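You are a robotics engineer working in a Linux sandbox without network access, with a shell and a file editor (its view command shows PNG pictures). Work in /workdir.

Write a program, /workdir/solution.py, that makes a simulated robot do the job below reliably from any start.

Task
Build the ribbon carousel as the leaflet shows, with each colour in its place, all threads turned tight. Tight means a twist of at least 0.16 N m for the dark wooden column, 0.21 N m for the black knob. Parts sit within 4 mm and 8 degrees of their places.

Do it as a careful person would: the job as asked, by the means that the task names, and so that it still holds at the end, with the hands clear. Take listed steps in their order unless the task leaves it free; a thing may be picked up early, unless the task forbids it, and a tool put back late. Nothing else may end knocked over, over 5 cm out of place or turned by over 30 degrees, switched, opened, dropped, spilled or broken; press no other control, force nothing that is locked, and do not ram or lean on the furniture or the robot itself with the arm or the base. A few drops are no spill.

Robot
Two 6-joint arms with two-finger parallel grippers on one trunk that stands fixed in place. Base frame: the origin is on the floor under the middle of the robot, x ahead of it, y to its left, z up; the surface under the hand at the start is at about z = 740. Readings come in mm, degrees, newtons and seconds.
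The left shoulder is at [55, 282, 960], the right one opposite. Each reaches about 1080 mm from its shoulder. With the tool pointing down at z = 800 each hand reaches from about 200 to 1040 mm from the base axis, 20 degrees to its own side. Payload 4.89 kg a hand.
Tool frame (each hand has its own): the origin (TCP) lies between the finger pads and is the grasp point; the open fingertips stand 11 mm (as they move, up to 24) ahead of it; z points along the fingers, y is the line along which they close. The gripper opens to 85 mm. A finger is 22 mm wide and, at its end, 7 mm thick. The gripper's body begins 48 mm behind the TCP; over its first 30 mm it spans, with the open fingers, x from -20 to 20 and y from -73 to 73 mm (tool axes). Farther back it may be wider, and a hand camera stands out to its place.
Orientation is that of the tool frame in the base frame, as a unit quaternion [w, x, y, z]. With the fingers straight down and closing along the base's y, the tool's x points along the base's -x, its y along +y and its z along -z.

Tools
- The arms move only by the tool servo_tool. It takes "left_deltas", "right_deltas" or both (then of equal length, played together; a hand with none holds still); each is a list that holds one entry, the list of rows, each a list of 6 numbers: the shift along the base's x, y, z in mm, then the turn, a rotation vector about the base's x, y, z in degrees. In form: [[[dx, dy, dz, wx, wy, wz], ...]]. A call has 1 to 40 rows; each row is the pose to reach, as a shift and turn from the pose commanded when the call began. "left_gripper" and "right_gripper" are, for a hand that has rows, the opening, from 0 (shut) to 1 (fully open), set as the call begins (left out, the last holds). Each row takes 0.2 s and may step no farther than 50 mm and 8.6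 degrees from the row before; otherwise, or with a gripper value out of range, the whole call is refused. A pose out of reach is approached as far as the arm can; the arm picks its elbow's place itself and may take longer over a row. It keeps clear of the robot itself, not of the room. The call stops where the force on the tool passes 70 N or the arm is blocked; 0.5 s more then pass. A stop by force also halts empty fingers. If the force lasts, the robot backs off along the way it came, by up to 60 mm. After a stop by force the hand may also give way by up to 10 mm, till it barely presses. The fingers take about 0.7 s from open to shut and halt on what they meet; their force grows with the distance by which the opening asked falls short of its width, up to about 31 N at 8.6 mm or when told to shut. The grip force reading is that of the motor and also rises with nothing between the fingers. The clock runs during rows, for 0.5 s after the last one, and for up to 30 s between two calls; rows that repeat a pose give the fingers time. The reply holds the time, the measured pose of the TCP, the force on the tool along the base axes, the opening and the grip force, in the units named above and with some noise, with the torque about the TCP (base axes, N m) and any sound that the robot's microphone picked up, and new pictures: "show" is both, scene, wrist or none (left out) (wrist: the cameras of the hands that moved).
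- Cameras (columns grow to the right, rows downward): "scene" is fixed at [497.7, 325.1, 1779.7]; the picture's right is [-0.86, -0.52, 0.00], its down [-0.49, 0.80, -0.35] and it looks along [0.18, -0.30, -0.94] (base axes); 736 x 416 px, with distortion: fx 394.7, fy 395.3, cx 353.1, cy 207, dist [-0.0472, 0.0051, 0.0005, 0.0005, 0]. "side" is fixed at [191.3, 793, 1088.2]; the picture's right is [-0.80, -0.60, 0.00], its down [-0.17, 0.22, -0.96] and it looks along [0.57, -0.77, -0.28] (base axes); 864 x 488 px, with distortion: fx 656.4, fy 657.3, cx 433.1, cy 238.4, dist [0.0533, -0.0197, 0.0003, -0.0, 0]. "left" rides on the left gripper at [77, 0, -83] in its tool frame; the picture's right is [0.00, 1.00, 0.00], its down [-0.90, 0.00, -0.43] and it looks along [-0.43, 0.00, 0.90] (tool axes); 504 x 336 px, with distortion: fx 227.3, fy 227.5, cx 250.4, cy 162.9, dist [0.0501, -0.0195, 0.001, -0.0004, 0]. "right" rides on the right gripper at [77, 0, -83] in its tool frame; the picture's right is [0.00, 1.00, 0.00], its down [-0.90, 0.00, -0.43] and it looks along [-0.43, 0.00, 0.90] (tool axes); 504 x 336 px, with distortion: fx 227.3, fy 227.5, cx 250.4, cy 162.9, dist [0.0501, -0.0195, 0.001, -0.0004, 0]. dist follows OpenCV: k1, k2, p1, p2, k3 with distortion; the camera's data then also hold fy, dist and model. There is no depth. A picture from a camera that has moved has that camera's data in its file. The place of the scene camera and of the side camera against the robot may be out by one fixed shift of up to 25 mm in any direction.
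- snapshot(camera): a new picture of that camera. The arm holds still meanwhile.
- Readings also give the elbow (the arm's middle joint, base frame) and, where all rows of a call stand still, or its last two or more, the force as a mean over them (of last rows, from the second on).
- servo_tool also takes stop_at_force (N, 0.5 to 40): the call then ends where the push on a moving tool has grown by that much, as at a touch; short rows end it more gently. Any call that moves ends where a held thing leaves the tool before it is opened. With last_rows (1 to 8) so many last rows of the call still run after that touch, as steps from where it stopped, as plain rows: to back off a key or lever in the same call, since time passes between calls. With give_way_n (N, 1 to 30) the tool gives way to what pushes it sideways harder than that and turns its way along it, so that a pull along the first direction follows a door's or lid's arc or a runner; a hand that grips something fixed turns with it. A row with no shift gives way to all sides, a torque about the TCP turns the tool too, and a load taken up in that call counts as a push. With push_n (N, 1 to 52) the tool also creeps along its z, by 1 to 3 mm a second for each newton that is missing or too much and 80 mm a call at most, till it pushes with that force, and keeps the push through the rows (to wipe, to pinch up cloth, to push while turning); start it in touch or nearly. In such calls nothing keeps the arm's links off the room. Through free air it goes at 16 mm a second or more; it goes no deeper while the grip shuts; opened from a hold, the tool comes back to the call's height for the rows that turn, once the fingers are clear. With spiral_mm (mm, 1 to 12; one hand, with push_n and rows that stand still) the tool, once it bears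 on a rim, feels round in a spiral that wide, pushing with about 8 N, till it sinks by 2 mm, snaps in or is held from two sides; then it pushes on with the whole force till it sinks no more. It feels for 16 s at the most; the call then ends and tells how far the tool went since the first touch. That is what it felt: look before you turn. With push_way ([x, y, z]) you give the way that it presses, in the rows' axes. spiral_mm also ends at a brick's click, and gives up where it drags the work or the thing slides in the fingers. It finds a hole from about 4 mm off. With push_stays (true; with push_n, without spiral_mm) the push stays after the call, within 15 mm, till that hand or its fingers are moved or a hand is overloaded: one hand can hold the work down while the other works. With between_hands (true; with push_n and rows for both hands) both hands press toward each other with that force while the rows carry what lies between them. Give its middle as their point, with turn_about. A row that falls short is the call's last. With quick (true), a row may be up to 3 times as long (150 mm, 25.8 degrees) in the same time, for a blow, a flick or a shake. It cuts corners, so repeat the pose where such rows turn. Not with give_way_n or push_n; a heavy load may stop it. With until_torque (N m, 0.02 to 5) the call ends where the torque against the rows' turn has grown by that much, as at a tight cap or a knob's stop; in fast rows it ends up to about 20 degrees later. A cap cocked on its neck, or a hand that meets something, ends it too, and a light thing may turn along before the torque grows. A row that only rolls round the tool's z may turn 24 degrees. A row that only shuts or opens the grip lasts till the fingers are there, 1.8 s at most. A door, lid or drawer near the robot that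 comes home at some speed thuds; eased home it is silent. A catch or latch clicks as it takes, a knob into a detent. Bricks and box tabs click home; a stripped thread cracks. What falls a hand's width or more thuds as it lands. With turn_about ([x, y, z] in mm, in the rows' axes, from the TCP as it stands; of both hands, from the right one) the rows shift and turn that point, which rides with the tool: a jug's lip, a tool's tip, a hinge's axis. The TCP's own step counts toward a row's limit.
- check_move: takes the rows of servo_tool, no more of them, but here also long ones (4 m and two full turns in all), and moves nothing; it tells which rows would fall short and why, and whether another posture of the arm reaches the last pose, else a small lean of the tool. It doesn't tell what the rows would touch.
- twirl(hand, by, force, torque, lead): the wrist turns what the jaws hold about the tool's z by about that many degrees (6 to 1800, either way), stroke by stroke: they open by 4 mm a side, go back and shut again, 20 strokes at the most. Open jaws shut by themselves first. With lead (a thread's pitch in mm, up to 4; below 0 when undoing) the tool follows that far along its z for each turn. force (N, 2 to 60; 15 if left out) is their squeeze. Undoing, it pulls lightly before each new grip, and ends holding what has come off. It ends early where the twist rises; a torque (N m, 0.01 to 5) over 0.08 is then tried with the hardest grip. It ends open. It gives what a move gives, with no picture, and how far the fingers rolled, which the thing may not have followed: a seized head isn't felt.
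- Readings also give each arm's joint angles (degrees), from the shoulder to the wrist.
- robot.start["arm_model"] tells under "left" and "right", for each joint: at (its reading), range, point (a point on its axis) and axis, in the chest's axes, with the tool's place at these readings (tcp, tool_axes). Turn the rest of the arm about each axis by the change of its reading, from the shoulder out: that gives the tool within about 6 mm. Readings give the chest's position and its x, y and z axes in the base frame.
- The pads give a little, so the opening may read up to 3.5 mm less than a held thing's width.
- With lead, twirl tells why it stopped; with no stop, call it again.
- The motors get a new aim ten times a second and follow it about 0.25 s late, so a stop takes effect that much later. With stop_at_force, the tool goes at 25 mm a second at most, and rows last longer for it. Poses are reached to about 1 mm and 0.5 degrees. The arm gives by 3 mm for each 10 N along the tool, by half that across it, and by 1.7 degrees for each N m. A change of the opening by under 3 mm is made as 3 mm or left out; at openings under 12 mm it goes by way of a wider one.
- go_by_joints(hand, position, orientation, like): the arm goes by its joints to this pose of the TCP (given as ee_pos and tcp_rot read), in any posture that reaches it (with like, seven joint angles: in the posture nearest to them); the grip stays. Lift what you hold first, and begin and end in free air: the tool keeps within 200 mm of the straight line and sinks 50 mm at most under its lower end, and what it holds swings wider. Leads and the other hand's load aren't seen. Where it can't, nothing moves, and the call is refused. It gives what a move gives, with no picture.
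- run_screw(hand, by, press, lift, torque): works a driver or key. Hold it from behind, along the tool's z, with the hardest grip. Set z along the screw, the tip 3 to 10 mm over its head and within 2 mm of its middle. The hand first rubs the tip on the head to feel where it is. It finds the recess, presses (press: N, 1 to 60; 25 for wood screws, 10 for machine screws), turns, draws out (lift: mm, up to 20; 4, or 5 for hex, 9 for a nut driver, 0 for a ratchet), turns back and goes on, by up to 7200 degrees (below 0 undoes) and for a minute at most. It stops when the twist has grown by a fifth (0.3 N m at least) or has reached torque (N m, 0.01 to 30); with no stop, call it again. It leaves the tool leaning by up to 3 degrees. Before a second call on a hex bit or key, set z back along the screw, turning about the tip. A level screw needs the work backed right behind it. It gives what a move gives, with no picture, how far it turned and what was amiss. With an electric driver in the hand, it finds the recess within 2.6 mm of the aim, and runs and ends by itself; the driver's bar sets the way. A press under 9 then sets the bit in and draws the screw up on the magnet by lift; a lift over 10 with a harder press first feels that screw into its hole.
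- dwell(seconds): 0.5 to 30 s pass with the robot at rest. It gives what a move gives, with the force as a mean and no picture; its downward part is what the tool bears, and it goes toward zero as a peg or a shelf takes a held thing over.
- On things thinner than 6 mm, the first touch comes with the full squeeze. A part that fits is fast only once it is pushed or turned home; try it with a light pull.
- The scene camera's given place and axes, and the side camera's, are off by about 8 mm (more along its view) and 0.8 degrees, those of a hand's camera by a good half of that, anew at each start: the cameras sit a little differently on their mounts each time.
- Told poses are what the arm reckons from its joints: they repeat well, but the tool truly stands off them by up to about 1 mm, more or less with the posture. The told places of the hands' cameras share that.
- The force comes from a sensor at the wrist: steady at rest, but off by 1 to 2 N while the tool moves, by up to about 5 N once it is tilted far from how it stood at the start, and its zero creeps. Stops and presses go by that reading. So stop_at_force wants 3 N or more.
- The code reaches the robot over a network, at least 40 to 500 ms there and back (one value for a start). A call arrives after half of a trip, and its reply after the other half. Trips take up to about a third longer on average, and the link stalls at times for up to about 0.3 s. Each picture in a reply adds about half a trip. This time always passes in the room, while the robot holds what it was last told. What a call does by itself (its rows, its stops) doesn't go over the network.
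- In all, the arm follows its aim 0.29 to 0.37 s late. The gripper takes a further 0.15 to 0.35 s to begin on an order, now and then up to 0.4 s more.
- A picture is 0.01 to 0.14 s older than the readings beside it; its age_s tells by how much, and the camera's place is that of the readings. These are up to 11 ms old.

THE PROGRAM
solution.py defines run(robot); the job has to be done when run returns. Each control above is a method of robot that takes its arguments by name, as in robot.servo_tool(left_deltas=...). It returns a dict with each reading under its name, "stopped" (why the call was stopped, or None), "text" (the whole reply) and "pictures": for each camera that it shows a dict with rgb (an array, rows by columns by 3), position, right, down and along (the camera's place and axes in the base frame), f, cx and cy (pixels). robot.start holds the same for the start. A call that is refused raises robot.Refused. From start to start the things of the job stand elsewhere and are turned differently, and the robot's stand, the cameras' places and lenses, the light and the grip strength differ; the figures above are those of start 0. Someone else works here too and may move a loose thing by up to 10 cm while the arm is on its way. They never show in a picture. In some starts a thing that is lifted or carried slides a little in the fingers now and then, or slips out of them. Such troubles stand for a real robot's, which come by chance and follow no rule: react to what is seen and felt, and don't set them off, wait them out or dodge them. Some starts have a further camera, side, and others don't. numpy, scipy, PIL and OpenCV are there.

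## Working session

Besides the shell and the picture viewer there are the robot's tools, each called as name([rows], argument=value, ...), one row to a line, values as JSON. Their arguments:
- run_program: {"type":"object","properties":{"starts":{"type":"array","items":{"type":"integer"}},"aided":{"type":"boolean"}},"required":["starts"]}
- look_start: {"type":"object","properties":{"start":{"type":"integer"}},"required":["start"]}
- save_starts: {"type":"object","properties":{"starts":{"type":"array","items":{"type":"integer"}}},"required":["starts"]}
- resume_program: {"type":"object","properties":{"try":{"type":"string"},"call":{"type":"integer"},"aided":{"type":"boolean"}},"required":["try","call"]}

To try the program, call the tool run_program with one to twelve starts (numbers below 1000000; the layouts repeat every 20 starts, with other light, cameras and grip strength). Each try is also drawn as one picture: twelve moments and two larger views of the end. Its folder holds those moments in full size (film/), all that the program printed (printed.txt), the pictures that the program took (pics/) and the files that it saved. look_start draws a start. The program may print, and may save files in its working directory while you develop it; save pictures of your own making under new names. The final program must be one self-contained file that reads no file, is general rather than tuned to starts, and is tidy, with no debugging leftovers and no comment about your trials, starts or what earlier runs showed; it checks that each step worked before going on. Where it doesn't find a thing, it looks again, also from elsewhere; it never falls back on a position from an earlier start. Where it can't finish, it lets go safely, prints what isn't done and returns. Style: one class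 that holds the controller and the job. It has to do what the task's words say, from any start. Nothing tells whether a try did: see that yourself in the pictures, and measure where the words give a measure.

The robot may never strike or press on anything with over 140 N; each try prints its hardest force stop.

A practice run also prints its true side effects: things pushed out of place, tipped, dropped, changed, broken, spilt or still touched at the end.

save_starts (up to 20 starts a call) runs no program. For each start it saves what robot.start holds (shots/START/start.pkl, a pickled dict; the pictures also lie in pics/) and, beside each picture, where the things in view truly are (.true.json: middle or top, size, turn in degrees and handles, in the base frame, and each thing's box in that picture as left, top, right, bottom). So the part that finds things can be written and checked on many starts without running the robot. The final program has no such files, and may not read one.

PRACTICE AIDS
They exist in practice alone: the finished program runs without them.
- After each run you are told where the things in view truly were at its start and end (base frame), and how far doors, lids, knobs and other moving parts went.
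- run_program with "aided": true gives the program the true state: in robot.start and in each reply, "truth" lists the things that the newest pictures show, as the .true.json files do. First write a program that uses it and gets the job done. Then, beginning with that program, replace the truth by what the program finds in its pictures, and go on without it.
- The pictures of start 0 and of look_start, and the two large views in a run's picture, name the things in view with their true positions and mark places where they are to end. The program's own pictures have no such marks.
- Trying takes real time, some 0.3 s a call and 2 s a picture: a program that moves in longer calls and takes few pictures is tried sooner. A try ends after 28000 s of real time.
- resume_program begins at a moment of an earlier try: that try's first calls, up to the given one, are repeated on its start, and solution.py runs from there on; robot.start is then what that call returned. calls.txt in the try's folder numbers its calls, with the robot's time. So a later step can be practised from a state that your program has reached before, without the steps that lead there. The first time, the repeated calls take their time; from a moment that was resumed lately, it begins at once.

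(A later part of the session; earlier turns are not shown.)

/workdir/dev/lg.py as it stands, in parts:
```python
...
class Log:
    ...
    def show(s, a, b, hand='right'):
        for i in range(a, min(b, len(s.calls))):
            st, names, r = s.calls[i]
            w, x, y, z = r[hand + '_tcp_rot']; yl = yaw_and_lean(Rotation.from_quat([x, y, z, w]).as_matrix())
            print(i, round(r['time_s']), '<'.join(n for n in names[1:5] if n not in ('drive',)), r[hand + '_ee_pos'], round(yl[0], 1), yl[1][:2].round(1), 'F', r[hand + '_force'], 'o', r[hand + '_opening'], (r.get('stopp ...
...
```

```bash
cd /workdir; cp dev/sol_033.py solution.py
for s in 252 258 260 255 257; do echo "== $s"; awk '/DROP/{f=1} f' runs/034_start$s/events.txt | grep -v "begin\|twist\|confirm\| tip " | cut -c1-150 | sed 's/ spindle//g; s/yaw.lean//; s/TROUBLE//' | head -11; done; echo; grep "pink" runs/034_start251/events.txt | head -8 | cut -c1-150
```

```text
== 252
 423 c203 right: DROP 0.77 [629.94 -29.83 888.42] foot [613.89  49.56]
 424 c204 right: NOTE heard thud
 426 c205 right:  the right left the fingers
 552 c260 right: take  -89.57 [-22.43  -0.17   0.  ] pitch 65.0 open 26 at [893.47 230.54 769.81] tilt 87.43
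 570 c267 right:  the fingers did not get round the right
 583 c274 right: take  -90.45 [ 0.43 -0.    0.  ] pitch 90.0 open 26 at [899.85 227.68 771.79] tilt 89.57
 594 c276 right: NOTE travel touched [900.  334.7 825.2] [900.69 334.68 819.59]
 594 c276 right:  something is in the way to the right
 608 c283 right: take  -90.5 [ 0.96 -0.01  0.  ] pitch 90.0 open 26 at [902.06 227.83 770.82] tilt 89.04
 625 c290 right:  the fingers did not get round the right
 639 c297 right: take  -93.78 [-0.02  0.    0.  ] pitch 90.0 open 26 at [912.95 232.11 772.09] tilt 90.02
== 258
 418 c193 left: DROP 0.8 [688.43  19.73 886.88] foot [699.46  93.09]
 421 c194 left: NOTE heard thud
 423 c195 left:  the left left the fingers
 474 c215 left: take  0.0 [0. 0. 0.] pitch 0.0 open 26 at [ 613.18 -301.13  761.68] tilt 0.0
 505 c229 left: load moved [-0.02  0.   11.  ] [0. 0. 0.] 0 view 52
 512 c232 left: lower True  off [ 0.11 -0.4   4.68] tilt 0.26 yaw 9.76
 717 c317 right:  the right could not be made out
 794 c349 right: take  -89.98 [55.54  0.02  0.  ] pitch 35.0 open 26 at [440.97 560.31 740.31] tilt 90.54
 821 c358 right:  the fingers missed the right
 835 c365 right: take  90.05 [-54.22  -0.05   0.  ] pitch 35.0 open 26 at [441.48 456.06 737.71] tilt 89.22
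 862 c374 right:  the fingers missed the right
== 260
 449 c223 right: DROP 0.82 [710.18  12.87 886.92] foot [712.25  70.14]
 451 c224 right: NOTE heard thud
 453 c225 right:  the right left the fingers
 520 c254 right:  the right is nowhere to be seen
 584 c280 right:  the right is nowhere to be seen
 649 c306 right:  the right is nowhere to be seen
 712 c332 right:  the right is nowhere to be seen
 781 c363 right:  the right could not be made out
 805 c375 right: take  -89.78 [-0.16 -0.    0.  ] pitch 90.0 open 26 at [491.07 315.03 737.51] tilt 89.84
 826 c382 right:  the fingers did not get round the right
 877 c408 right:  the right could not be made out
== 255
 371 c197 left: DROP 0.97 [598.25  86.47 884.48] foot [573.81 103.56]
 374 c199 left:  the left left the fingers
 468 c245 left:  the left could not be made out
 484 c255 left: take  -0.0 [ 0. -0.  0.] pitch 0.0 open 26 at [ 484.81 -305.47  743.96] tilt 0.0
 496 c262 left:  the fingers did not get round the left
 502 c267 left: take  -30.0 [ 0. -0.  0.] pitch 0.0 open 26 at [ 484.95 -305.58  744.07] tilt 0.0
 534 c284 left: lower True  off [ 0.17 -0.11 -1.38] tilt 0.08 yaw -7.45
 554 c299 right: take  -90.09 [ 0.27 -0.    0.  ] pitch 90.0 open 26 at [ 390.24 -118.84  738.24] tilt 90.27
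 573 c306 right:  the fingers did not get round the right
 605 c325 right: take  89.74 [-0.35  0.    0.  ] pitch 90.0 open 26 at [ 389.85 -269.17  738.75] tilt 90.35
 624 c332 right:  the fingers did not get round the right
== 257
 392 c203 right: DROP 0.84 [613.53   7.49 887.06] foot [598.6   76.12]
 394 c204 right: NOTE heard thud, thud
 395 c205 right:  the right left the fingers
 410 c215 right: take  -32.06 [0.39 0.62 0.  ] pitch 90.0 open 26 at [664.14 155.89 744.45] tilt 89.27
 445 c229 right: set_down [704.57  -6.65 744.8 ] [-0.5  -0.86  0.  ]
 456 c236 right: take  -120.29 [ 47.66 -27.84   0.  ] pitch 35.0 open 26 at [707.44  -8.67 746.51] tilt 90.2
 470 c240 right:  the right has moved
 494 c254 right: take  57.01 [-29.51  19.16   0.  ] pitch 55.0 open 26 at [ 710.44 -110.76  745.17] tilt 90.19
 522 c267 right: NOTE right hand out of reach, approached as far as the arm can row 1 (row 1: the arm would meet the other arm; short by 20.0 
 524 c269 right:  the rows must be a list of 1 to 40 entries
 531 c273 right: NOTE right hand out of reach, approached as far as the arm can row 1 (row 1: the arm would meet the other arm; short by 20.0 

 853 c472 pink spool: begin
 859 c476 pink spool: take yaw/lean -0.0 [ 0. -0.  0.] pitch 0.0 open 64 at [803.34 344.62 747.27] tilt 0.0
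 878 c486 pink spool: DROP 0.8 [719.37 120.88 958.6 ] foot [677.65  82.05]
 880 c487 pink spool: NOTE heard thud
 882 c488 pink spool: TROUBLE the pink spool left the fingers
 882 c488 pink spool: begin
 930 c517 pink spool: TROUBLE the pink spool is nowhere to be seen
 930 c517 pink spool: begin
```

```bash
cd /workdir/dev; python - <<'EOF'
from lg import *
from PIL import Image
W=Image.new('RGB',(504*3,336*2))
for k,(s,name) in enumerate(((252,'spindle'),(258,'spindle'),(260,'spindle'),(255,'spindle'),(254,'spindle'),(251,'pink'))):
    L=Log(f'034_start{s}')
    c=[i for i,x in enumerate(L.calls) if 'left the tool' in (x[2].get('stopped') or '') or x[2]['right_opening']<3 or x[2]['left_opening']<3]
    c0=c[-1] if s==251 else c[0]
    vs=[e for e in L.views if e['call']>c0]
    e=vs[{252:3,258:1,260:1,255:1,254:-1,251:1}[s]]
    W.paste(Image.fromarray(np.asarray(e['v']['rgb']).astype('uint8')),((k%3)*504,(k//3)*336))
    if s==251: L.show(c[-1]-4,c[-1]+1,'left')
W.save('../view/d34.png')
EOF
```

```text
484 875 go<take<fetch<mount [802.9, 344.6, 805.7] 0.2 [-0.2 -0.1] F [0.3, -0.3, -2.3] o 47.5 
485 876 go<look_at_foot<insert<mount [803.5, 344.8, 930.2] 0.2 [-0.2 -0. ] F [0.9, -0.2, -1.6] o 47.5 
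486 878 go<look_at_foot<insert<mount [719.9, 121.0, 986.8] 0.2 [-0.2 -0.1] F [0.3, 0.5, -1.8] o 47.5 
487 880 look_at_foot<insert<mount<attempt [702.8, 75.6, 997.8] 0.2 [-0.2 -0.1] F [0.4, 0.1, -1.8] o 60.4 
488 882 stay<look_at_foot<insert<mount [702.8, 75.7, 997.8] 0.2 [-0.2 -0.1] F [0.2, 0.2, -1.8] o 0.0 
```

View /workdir/view/d34.png

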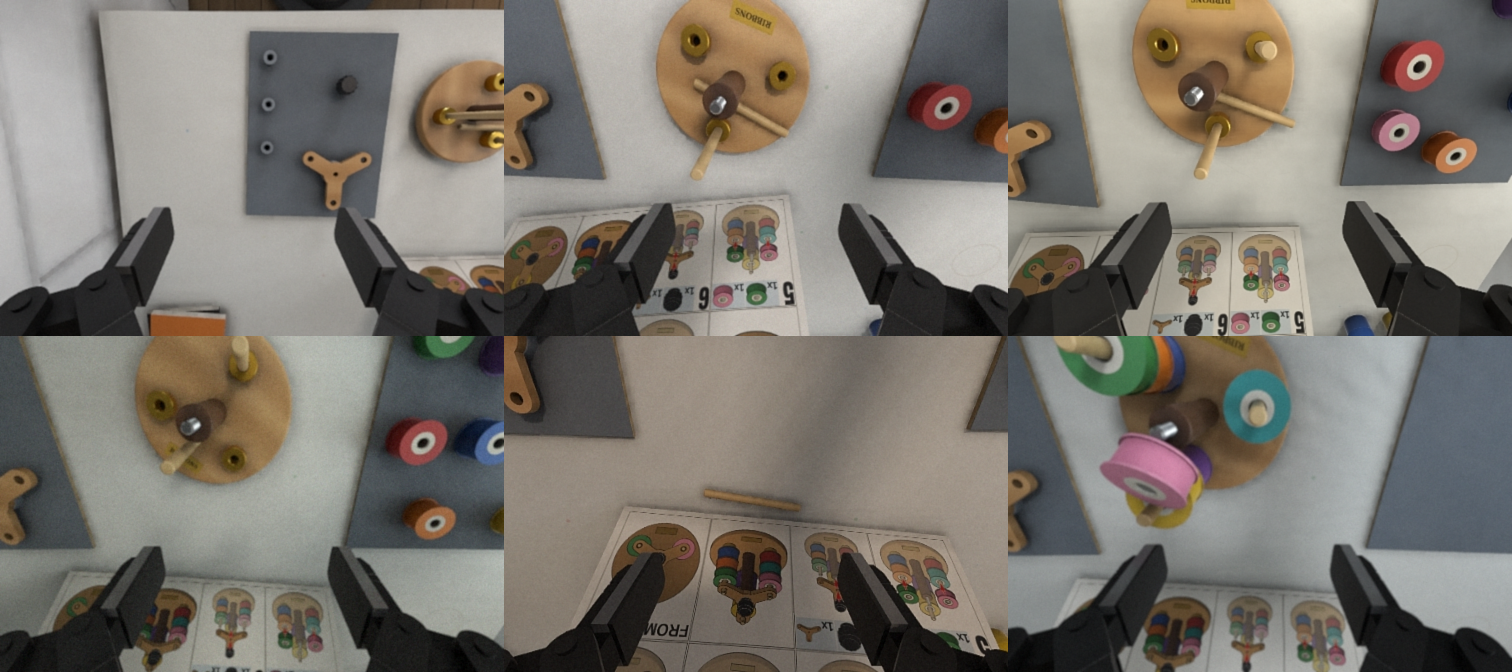

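```bash
cd /workdir && md5sum solution.py dev/sol_033.py && ls dev && diff dev/p4_job.py dev/p4_job.bak033
```

```text
b192d9f60f224dc2655c32cca0120a04  solution.py
b192d9f60f224dc2655c32cca0120a04  dev/sol_033.py
a1.py
bare.pkl
base.py
data.py
dims.py
ds.py
e1.py
e2.py
e3.py
e4.py
e5.py
e6.py
e7.py
e8.py
ed.py
eng.py
geo.py
geo_old.py
k1.py
k2.py
k3.py
k4.py
k5.py
k6.py
k7.py
knob.pkl
knobposes.pkl
last_dev_build.py
last_x_build.py
leafcheck.py
lg.py
listtruth.py
mk.sh
o0.txt
o13.txt
o2.txt
o5.txt
o_spin.txt
o_stay.txt
old_p4_v1.py
p1_geo.py
p2_shapes.py
p3_vision.py
p4_job.bak019
p4_job.bak020
p4_job.bak022
p4_job.bak025
p4_job.bak033
p4_job.py
p9_dev.py
p9_drop.py
p9_drop2.py
p9_tw.py
p9_x.py
pr.py
rep.py
s1.py
s2.py
s3.py
s4.py
s5.py
s6.py
s7.py
s8.py
s9.py
sheet.py
slips.py
sol_015.py
sol_022.py
sol_025.py
sol_033.py
t1.py
t10.py
t11.py
t12.py
t13.py
t14.py
t15.py
t16.py
t17.py
t18.py
t19.py
t2.py
t20.py
t3.py
t4.py
t5.py
t6.py
t7.py
t8.py
t9.py
tf1.py
tq.py
tw1.py
tw2.py
tw3.py
tw4.py
tw5.py
tw6.py
tw7.py
w1.py
z.py
11d10
< FOOT_TOP = 20.0
400,402d398
<     def on_foot(self, part):
<         return norm((centre(part.shape, part.pose) - self.foot.pose[:3, 3])[:2]) < self.foot.shape.radius
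< 
410,411d405
<         if self.on_foot(part) and not hand.load:
<             points = points[points[:, 2] > TABLE + FOOT_TOP + 1]
438c432
<         shares = (0.5, 0.3, 0.7, 0.12, 0.88) if part.shape.height > 60 else (0.5,)
---
>         shares = (0.5, 0.3, 0.7) if part.shape.height > 60 else (0.5,)
470c464
<             floor = body[between, 2].min(initial=TABLE + (FOOT_TOP if self.on_foot(part) else 6)) + 1.5
---
>             floor = body[between, 2].min(initial=TABLE + 6) + 1.5
```

```bash
cd /workdir && cat dev/p4_job.py | sed -n 1,420p
```

```text
# The job.

SAFE_HEIGHT = 902.0
WORK_AREA = ((370, 1020), (-600, 680))
THREAD_LEAD = 1.25
FIRM_TWIST = 0.31
MOST_TURN_BACK = 11.0
STROKE_YAW = 130.0
FOOT_TOP = 20.0
SPINDLE_TOP = 142.0
COLUMN_BODY = 105.0
STUD_TOP = 145.0
TRIES = 8
LEAFLET = np.array([(0.6 * z, y, z) for y in range(-240, 241, 15) for z in range(0, 280, 15)])

# The leaflet's order. Sockets are named by their bearing from the one opposite the name plate.
BACK, LEFT, RIGHT = 0, 120, -120
STACKING = (('blue', RIGHT), ('red', LEFT), ('purple', BACK), ('orange', RIGHT), ('teal', LEFT),
            ('yellow', BACK), ('green', RIGHT), ('pink', LEFT))


def thing(name, kind, shape, at=None, **more):
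    return Record(name=name, kind=kind, shape=shape, skin=skin(shape.lumps), pose=at, mounted=None, **more)


def build_plan():
    """The parts in their order. Heights are those of a part's underside over the foot's.

    place: where it ends; entry: where it first meets its peg or hole; rest: how far it goes by being lowered;
    pinch, width: where the pads take it; pegs: what it goes onto; tight: the least twist of its thread.
    """
    def part(name, kind, shape, place, entry, pinch, width, pegs=(), rest=None, tight=None):
        return thing(name, kind, shape, place=np.array(place, float), entry=entry, rest=rest or place[2], pegs=pegs,
                     pinch=np.array(pinch, float), width=width, tight=tight, dead_ends=[], askew=[],
                     offered=False, done=False)

    column = part('dark wooden column', 'column', column_shape(), 20 * UP, 36, 87 * UP, 25.5, rest=25, tight=0.16)
    spindles = {socket: part(f'{name} spindle', 'spindle', spindle_shape(), SOCKET_RADIUS * heading(socket) + 20 * UP,
                             36, 104 * UP, 10) for name, socket in (('back', BACK), ('left', LEFT), ('right', RIGHT))}
    plan = [column, *spindles.values()]
    levels = dict.fromkeys(spindles, 36)
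    for colour, socket in STACKING:
        height = SPOOL_HEIGHTS[colour]
        plan.append(part(f'{colour} spool', 'spool', spool_shape(colour),
                         SOCKET_RADIUS * heading(socket) + levels[socket] * UP, SPINDLE_TOP,
                         max(height - 6, 16.5) * UP, 48, [spindles[socket]]))
        levels[socket] += height
    plan.append(part('cover', 'cover', cover_shape(), 125 * UP, STUD_TOP, (30, 0, 6), 26, plan[:4]))
    plan.append(part('black knob', 'knob', knob_shape(), 134 * UP, STUD_TOP, 18 * UP, 31.5, [column], 141, 0.21))
    return plan


class RibbonCarousel:
    """Builds the carousel. A step that fails raises RuntimeError, and its part is then begun anew."""

    def __init__(self, robot):
        self.robot = robot
        self.left, self.right = self.hands = [Record(name=name, side=side, load=None, held=None, white=None)
                                              for name, side in (('left', 1), ('right', -1))]
        self.read(robot.start)
        for hand in self.hands:
            picture = robot.start['pictures'][hand.name]
            hand.aim = hand.tool
            hand.seat = pose((picture['position'] - hand.tool[:3, 3]) @ self.camera_axes(picture))
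            hand.shoulder = np.add(robot.start['chest position'], robot.start['arm_model'][hand.name]['point'][0])
        self.foot = thing('foot', 'foot', foot_shape())
        self.parts = build_plan()
        self.fixtures, self.spots, self.bare_spots = [], [], []

    # Moving

    def read(self, reply):
        for hand in self.hands:
            w, x, y, z = reply[f'{hand.name}_tcp_rot']
            hand.tool = pose(reply[f'{hand.name}_ee_pos'], Rotation.from_quat([x, y, z, w]).as_matrix())
            hand.opening = reply[f'{hand.name}_opening']
            hand.twist = reply[f'{hand.name}_wrist_torque'][2]

    def drive(self, hand, rows, opening=None, **options):
        """Plays rows and keeps track of the commanded pose, from which the next rows will count."""
        options[f'{hand.name}_deltas'] = [np.round(rows, 3).tolist()]
        if opening is not None:
            options[f'{hand.name}_gripper'] = float(np.clip(opening / 85, 0, 1))
        reply = self.robot.servo_tool(**options)
        self.read(reply)
        aim = pose(hand.aim[:3, 3] + rows[-1][:3], turn(rows[-1][3:]) @ hand.aim[:3, :3])
        lag, askew = (hand.tool - aim)[:3, 3], turn_vector(hand.tool[:3, :3] @ aim[:3, :3].T)
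        hand.astray = bool(reply['stopped']) or norm(lag) > 1.3 or norm(askew) > 0.7
        hand.aim = hand.tool if hand.astray else pose(aim[:3, 3] + lag / 4, turn(askew / 4) @ aim[:3, :3])
        if hand.load and hand.opening < min(hand.load.width, 25) - 5:
            part, hand.load = hand.load, None
            part.pose = shifted(part.pose, (hand.tool @ hand.held - part.pose)[:3, 3] * (1, 1, 0))
            raise RuntimeError(f'the {part.name} left the fingers')
        return reply

    def stay(self, hand, opening=None, **options):
        return self.drive(hand, np.zeros((1, 6)), opening, **options)

    def go(self, hand, goal, opening=None, pace=45):
        """Moves straight through free air."""
        (yaw, lean), (goal_yaw, goal_lean) = yaw_and_lean(hand.aim[:3, :3]), yaw_and_lean(goal[:3, :3])
        shift = (goal - hand.aim)[:3, 3]
        sweep = abs(goal_yaw - yaw) + norm(goal_lean - lean)
        if sweep > 165:
            middle = tool_axes((yaw + goal_yaw) / 2, (lean + goal_lean) / 2)
            self.go(hand, pose(hand.aim[:3, 3] + shift / 2, middle), opening, pace)
            return self.go(hand, goal, None, pace)
        count = int(max(norm(shift) / pace, sweep / 8)) + 1
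        rows = [np.r_[shift * t, turn_vector(tool_axes(yaw + (goal_yaw - yaw) * t, lean + (goal_lean - lean) * t)
                                             @ hand.aim[:3, :3].T)] for t in np.arange(1, count + 1) / count]
        self.drive(hand, rows, opening)
        if norm((goal - hand.tool)[:3, 3]) > 15:
            raise RuntimeError(f'the {hand.name} hand did not get where it should')

    def reach(self, hand, goal):
        self.go(hand, goal)
        if hand.astray:
            self.go(hand, goal)

    def feel(self, hand, stages, force=3.5):
        """Goes through stages of (TCP place, mm a row) till the hand meets something; tells whether it did."""
        path = [hand.aim[:3, 3]]
        for place, pace in stages:
            path += list(np.linspace(path[-1], place, int(norm(place - path[-1]) / pace) + 2)[1:])
        rows = np.hstack([path[1:] - path[0], np.zeros((len(path) - 1, 3))])
        return bool(self.drive(hand, rows, stop_at_force=force)['stopped'])

    def roll(self, hand, angle, sink=0.0, rate=23, **options):
        count = int(abs(angle) / rate) + 1
        return self.drive(hand, np.outer(np.arange(1, count + 1) / count, (0, 0, -sink, 0, 0, angle)), **options)

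    def raised(self, tool, part=None, held=None):
        """The pose, raised if need be till the hand and the part in it pass above everything."""
        points = [piece.points for piece in gripper(20)] + ([apply(held, part.skin)] if part else [])
        return shifted(tool, UP * max(0, SAFE_HEIGHT - apply(tool, np.vstack(points))[:, 2].min()))

    def travel(self, hand, goal, opening=None):
        """Goes up, across above everything, and gently down; tells whether it met something there."""
        start, end = (self.raised(m, hand.load, hand.held) for m in (hand.aim, goal))
        if start[2, 3] > hand.aim[2, 3] + 3:
            self.go(hand, start)
        self.go(hand, end, opening)
        return end[2, 3] > goal[2, 3] + 0.1 and self.feel(hand, [(goal[:3, 3], 20)], 5)

    def back_out(self, hand, opening):
        """Opens and draws back along the fingers."""
        hand.load = None
        self.stay(hand, opening)
        self.go(hand, shifted(hand.aim, -40 * hand.aim[:3, 2]), pace=20)

    def park(self, hand):
        """Puts down what the hand still holds and takes it out of the way."""
        if hand.load:
            attitude = (hand.tool @ hand.held)[:3, :3]
            if hand.held[2, 2] < -0.7:
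                attitude = swing(attitude[:, 2], UP) @ attitude
            self.set_down(hand, [rot @ attitude for rot in upright_ways(20)])
        goal = pose((560, 400 * hand.side, 1040), DOWN)
        if norm((goal - hand.tool)[:3, 3]) > 20:
            self.travel(hand, goal, 85)

    def other(self, hand):
        return self.left if hand is self.right else self.right

    def use(self, hand):
        self.park(self.other(hand))
        return hand

    # Looking

    @staticmethod
    def camera_axes(picture):
        return Rotation.from_matrix(np.array([picture[key] for key in ('right', 'down', 'along')]).T).as_matrix()

    def look(self, hand):
        picture = self.stay(hand, show='wrist')['pictures'][hand.name]
        view = Record(rgb=picture['rgb'], focal=np.array([picture['f'], picture['fy']]), dist=picture['dist'],
                      centre=np.array([picture['cx'], picture['cy']]), tool=hand.tool, opening=hand.opening,
                      camera=pose(hand.tool[:3, 3], self.camera_axes(picture)) @ hand.seat)
        develop(view, table_white(view.rgb) if hand.white is None else hand.white)
        return view

    def look_from(self, hand, tool, point):
        """Looks at a point from about this pose, but at a safe height and within reach."""
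        for _ in range(2):
            tool = brought_in_reach(hand, self.raised(tool, hand.load, hand.held), point)
        self.travel(hand, tool, None if hand.load else 85)
        return self.look(hand)

    def look_down(self, hand, point, yaw, back=0, aside=0, height=0):
        """Looks with the camera above a point, or so far behind and beside it."""
        place = point + (CAMERA_OFFSET - back) * heading(yaw) + aside * heading(yaw + 90)
        return self.look_from(hand, pose((*place[:2], height), tool_axes(yaw)), point)

    def overview(self, hand, x, y):
        return self.look_from(hand, pose((x, y, 1065), tool_axes(0, (0, 15, 0))), (x - 100, y, TABLE))

    def survey(self, hand, y):
        return [self.overview(hand, x, y) for x in (520, 680, 830)]

    def standing(self, but=None):
        """All that is known to stand on the table."""
        away = (self.left.load, self.right.load, but)
        return [t for t in (self.foot, *self.parts, *self.fixtures)
                if t.pose is not None and not any(t is other for other in away)]

    def screens(self, part, at):
        """What may hide a part from the camera."""
        near = [t for t in self.standing(part) if norm((t.pose - at)[:2, 3]) < 200 and t is not self.foot]
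        loads = [(hand.load.shape.lumps, hand.tool @ hand.held) for hand in self.hands
                 if hand.load and hand.load is not part]
        return [(t.shape.lumps, t.pose) for t in near] + loads

    def refine(self, part, start, views):
        """Fits a loose part; quality tells how well both its edges and its colours agree."""
        shape, lying = part.shape, tilt(start) > 50
        lean = 2 if part.kind == 'knob' or part.kind in ('spindle', 'column') and not lying else 8
        spin = 8 if lying or part.kind == 'cover' else 0
        others = self.screens(part, start)
        found = fit(shape, start, views, (6, 6, 5, lean, lean, spin), pose(centre(shape, start)), others)
        if lying:
            found.pose = on_its_side(found.pose)
        elif tilt(found.pose) < (2.5 if part.kind == 'cover' else 4.5):
            level = swing(found.pose[:3, 2], UP) @ found.pose[:3, :3]
            start = centred(shape, centre(shape, found.pose), level)
            found = fit(shape, start, views, (3, 3, 3, 0, 0, spin), None, others, (2.5, 2))
        colours = probe_scores(shape.lying if lying else shape.probes, found.pose[None, :3, 3],
                               found.pose[None, :3, :3], views, bool(shape.lying))[0]
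        found.quality = colours * found.support
        return found

    def make_out(self, part, start, views):
        """Like refine, but also tries the other attitudes in which a part would look much the same."""
        if part.kind == 'knob':
            starts = [centred(part.shape, centre(part.shape, start), rot)
                      for rot in [np.eye(3), *lying_ways(range(0, 360, 30))]]
            return max((self.refine(part, way, views) for way in starts), key=lambda found: found.support)
        if part.kind == 'column' and tilt(start) > 50:
            starts = start, on_its_side(end_for_end(start, COLUMN_BODY))
            return max((self.refine(part, way, views) for way in starts),
                       key=lambda found: found.support + 2 * np.mean([stud_contrast(v, found.pose) for v in views]))
        return self.refine(part, start, views)

    def recognise(self, part, views, area):
        """Searches the views for a loose part, standing or lying, and notes its pose, or None."""
        shape = part.shape
        taken = [centre(t.shape, t.pose) for t in self.standing(part) if t.kind == part.kind]
        rests = [(5, False), (3, True), (24, False), (26, True)]
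        if part.kind == 'cover':
            taken.append(self.foot.pose[:3, 3] + 10 * UP)
            rests = [(16, False), (5, False)]
        best, part.pose = 0.25, None
        for level, lying in rests:
            for score, start in search(shape, views, area, TABLE + level, lying):
                if score > best and all(norm(centre(shape, start) - other) > max(20, shape.radius) for other in taken):
                    found = self.make_out(part, start, views)
                    if found.quality > best:
                        best, part.pose = found.quality, found.pose
            if best > 0.65:
                break
        return part.pose is not None

    def hunt(self, part):
        first = self.hand_for(part)
        for hand, y in product((first, self.other(first)), (330, 40)):
            if self.recognise(part, self.survey(self.use(hand), y * hand.side), WORK_AREA):
                return
        raise RuntimeError(f'the {part.name} is nowhere to be seen')

    def locate(self, part):
        """Looks at a loose part from two sides, following it if it has moved. Gives the hand and its views."""
        for _ in range(4):
            if part.pose is None:
                self.hunt(part)
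            hand = self.use(self.hand_for(part))
            middle = centre(part.shape, part.pose)
            height = middle[2] + part.shape.height / 2 + 80
            inward = -hand.side * np.clip(abs(middle[1]) - 345, 0, 55)
            stands = [(45, -55), (45, 55)] + [(125, 0)] * (tilt(part.pose) > 50)
            views = [self.look_down(hand, middle, 0, back, inward + aside, height) for back, aside in stands]
            found = self.make_out(part, part.pose, views)
            if found.quality > 0.4 and min(found.supports) > 0.4:
                part.pose = found.pose
                return hand, views
            if self.recognise(part, views, around(middle)) and norm(centre(part.shape, part.pose) - middle) < 25:
                return hand, views
        raise RuntimeError(f'the {part.name} could not be made out')

    def set_foot(self, at):
        self.foot.pose = at
        for part in self.parts:
            if part.mounted is not None:
                part.pose = at @ part.mounted

    def fit_foot(self, views, start):
        self.set_foot(start)
        return fit(self.foot.shape, start, views, (6, 6, 0, 0, 0, 3), None, self.screens(self.foot, start))

    def track_foot(self, views):
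        """Measures the foot anew, which may have spun with a thread or been moved; tells whether it was found."""
        old = self.foot.pose
        found = self.fit_foot(views, old)
        if found.support < 0.88:
            others = [self.fit_foot(views, found.pose @ pose(rot=spun(spin))) for spin in (-7, -14, -21, -28, 7)]
            best = max(others, key=lambda f: f.support)
            if best.support > found.support + 0.04:
                found = best
        if found.support < 0.6:
            for _, start in search(self.foot.shape, views, around(old[:3, 3]), TABLE, most=2):
                turned_by = wrap(bearing(start[:3, 0]) - bearing(old[:3, 0]), 120)
                for spin in (0, turned_by):
                    other = self.fit_foot(views, pose(start[:3, 3], spun(spin) @ old[:3, :3]))
                    found = max(found, other, key=lambda f: f.support)
        self.set_foot(found.pose if found.support > 0.5 else old)
        return found.support > 0.5

    def look_at_foot(self, hand, yaw):
        for height, back in ((1000, 50), (1000, 50), (1100, 60), (1060, 0)):
            aim = self.foot.pose[:3, 3]
            view = self.look_down(hand, aim, yaw, back, 0, height)
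            if self.track_foot([view]) and norm(self.foot.pose[:3, 3] - aim) < 25:
                return view
        raise RuntimeError('the foot could not be made out')

    def calibrate(self, hand):
        """Finds how the camera sits on the hand by looking at the foot while the wrist rolls."""
        middle = self.foot.pose[:3, 3]
        views = []
        for yaw, height in ((0, 260), (-120, 260), (-120, 120), (0, 120), (120, 120), (120, 260)):
            self.go(hand, brought_in_reach(hand, pose(middle + height * UP, tool_axes(yaw)), middle), 85)
            views.append(self.look(hand))
        found = fit(self.foot.shape, self.foot.pose, views, (10, 10, 0, 0, 0, 5),
                    reaches=(30, 30, 20, 14, 8, 4, 2.5, 2), calibrate=True)
        if min(found.supports) < 0.6:
            return None
        hand.seat = hand.seat @ found.seat
        choices = np.array([spun(a) @ found.pose[:3, :3] for a in (0, 120, 240)])
        plate = probe_scores(self.foot.shape.probes, np.tile(found.pose[:3, 3], (3, 1)), choices, views, False)
        self.foot.pose = pose(found.pose[:3, 3], choices[plate.argmax()])
        return found.seat

    def get_bearings(self):
        """Finds the foot, calibrates each hand's camera on it, and finds that hand's parts."""
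        for hand in self.hands:
            self.use(hand)
            views = self.survey(hand, 300 * hand.side)
            hand.white = np.mean([table_white(view.rgb) for view in views], 0)
            for y in (0, 100, -100):
                overview = [self.overview(hand, 680, y)]
                feet = search(self.foot.shape, overview, WORK_AREA, TABLE, most=1)
                if feet:
                    self.foot.pose = self.fit_foot(overview, feet[0][1]).pose
                    correction = self.calibrate(hand)
                    if correction is not None:
                        break
            else:
                raise RuntimeError('the foot could not be found')
            for view in views:
                view.camera = view.camera @ correction
                develop(view, hand.white)
            for part in self.parts:
                if self.hand_for(part) is hand and self.recognise(part, views, WORK_AREA):
                    self.note_spot(part)
            xs = self.foot.pose[0, 3] + np.arange(-250, 101, 25)
            places = np.array(list(product(xs, np.arange(10, 421, 25) * hand.side, [TABLE])))
            self.bare_spots += list(bare_places(views, places))

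    def note_spot(self, part):
        """Remembers where a part stood as a spot to set things on, and its holder as an obstacle."""
        if tilt(part.pose) < 1 and part.kind != 'knob':
            self.spots.append(part.pose[:3, 3])
            if part.kind in ('spindle', 'cover'):
                profile = [(12, 0), (12, 16)] if part.kind == 'spindle' else [(19, -10), (19, 0)]
                self.fixtures.append(thing('holder', 'holder', Record(lumps=[turned(profile, None)]), part.pose))

    def hand_for(self, part):
        holders = [hand for hand in self.hands if hand.load is part]
        if holders:
            return holders[0]
        usual = self.left if part.kind == 'spool' else self.right
        if part.pose is None:
            return usual
        place = part.pose[:3, 3]
        far = not part.offered and norm((place - usual.shoulder)[:2]) > 880
        if abs(place[1]) > 200 or far:
            return self.left if place[1] > 0 else self.right
        return usual

    # Taking and carrying

    def obstacles(self, but):
        """Points on all other things. The leaflet leans somewhere beyond the foot and what has rolled there."""
        own = apply(but.pose, but.skin) - self.foot.pose[:3, 3]
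        beyond = own[np.abs(own[:, 1]) < 150, 0].max(initial=150) + 20
        leaflet = self.foot.pose[:3, 3] + LEAFLET + (beyond, 0, 0)
        return np.vstack([leaflet, *(apply(t.pose, t.skin) for t in self.standing(but))])

    def on_foot(self, part):
        return norm((centre(part.shape, part.pose) - self.foot.pose[:3, 3])[:2]) < self.foot.shape.radius

    def choose(self, hand, part, options, least=-1.0):
        """The best of some ways to hold a part, each with its pose at, its grip, an opening and a merit.

        The best has most room and least turn, and hasn't failed before. Those that the arm can't take, lift
        from or draw back from are left out.
        """
        points = self.obstacles(part)
        if self.on_foot(part) and not hand.load:
            points = points[points[:, 2] > TABLE + FOOT_TOP + 1]
        best, best_merit = None, -np.inf
        for option in options:
            tool = option.at @ option.grip
            yaw, lean = yaw_and_lean(tool[:3, :3])
            wrist = tool[:3, 3] - WRIST_LENGTH * tool[:3, 2]
            failures = sum(norm((tool - m)[:3, 3]) < 15 and norm((tool - m)[:3, :3]) < 0.5 for m in part.dead_ends)
            merit = option.merit - 0.02 * abs(yaw) - 8 * failures
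            if (merit + 10 <= best_merit or abs(yaw) > 125 or norm(lean) > 62 or swings_out(hand, tool)
                    or wrist[2] < 970 and norm((wrist - self.foot.pose[:3, 3])[:2]) < 230
```

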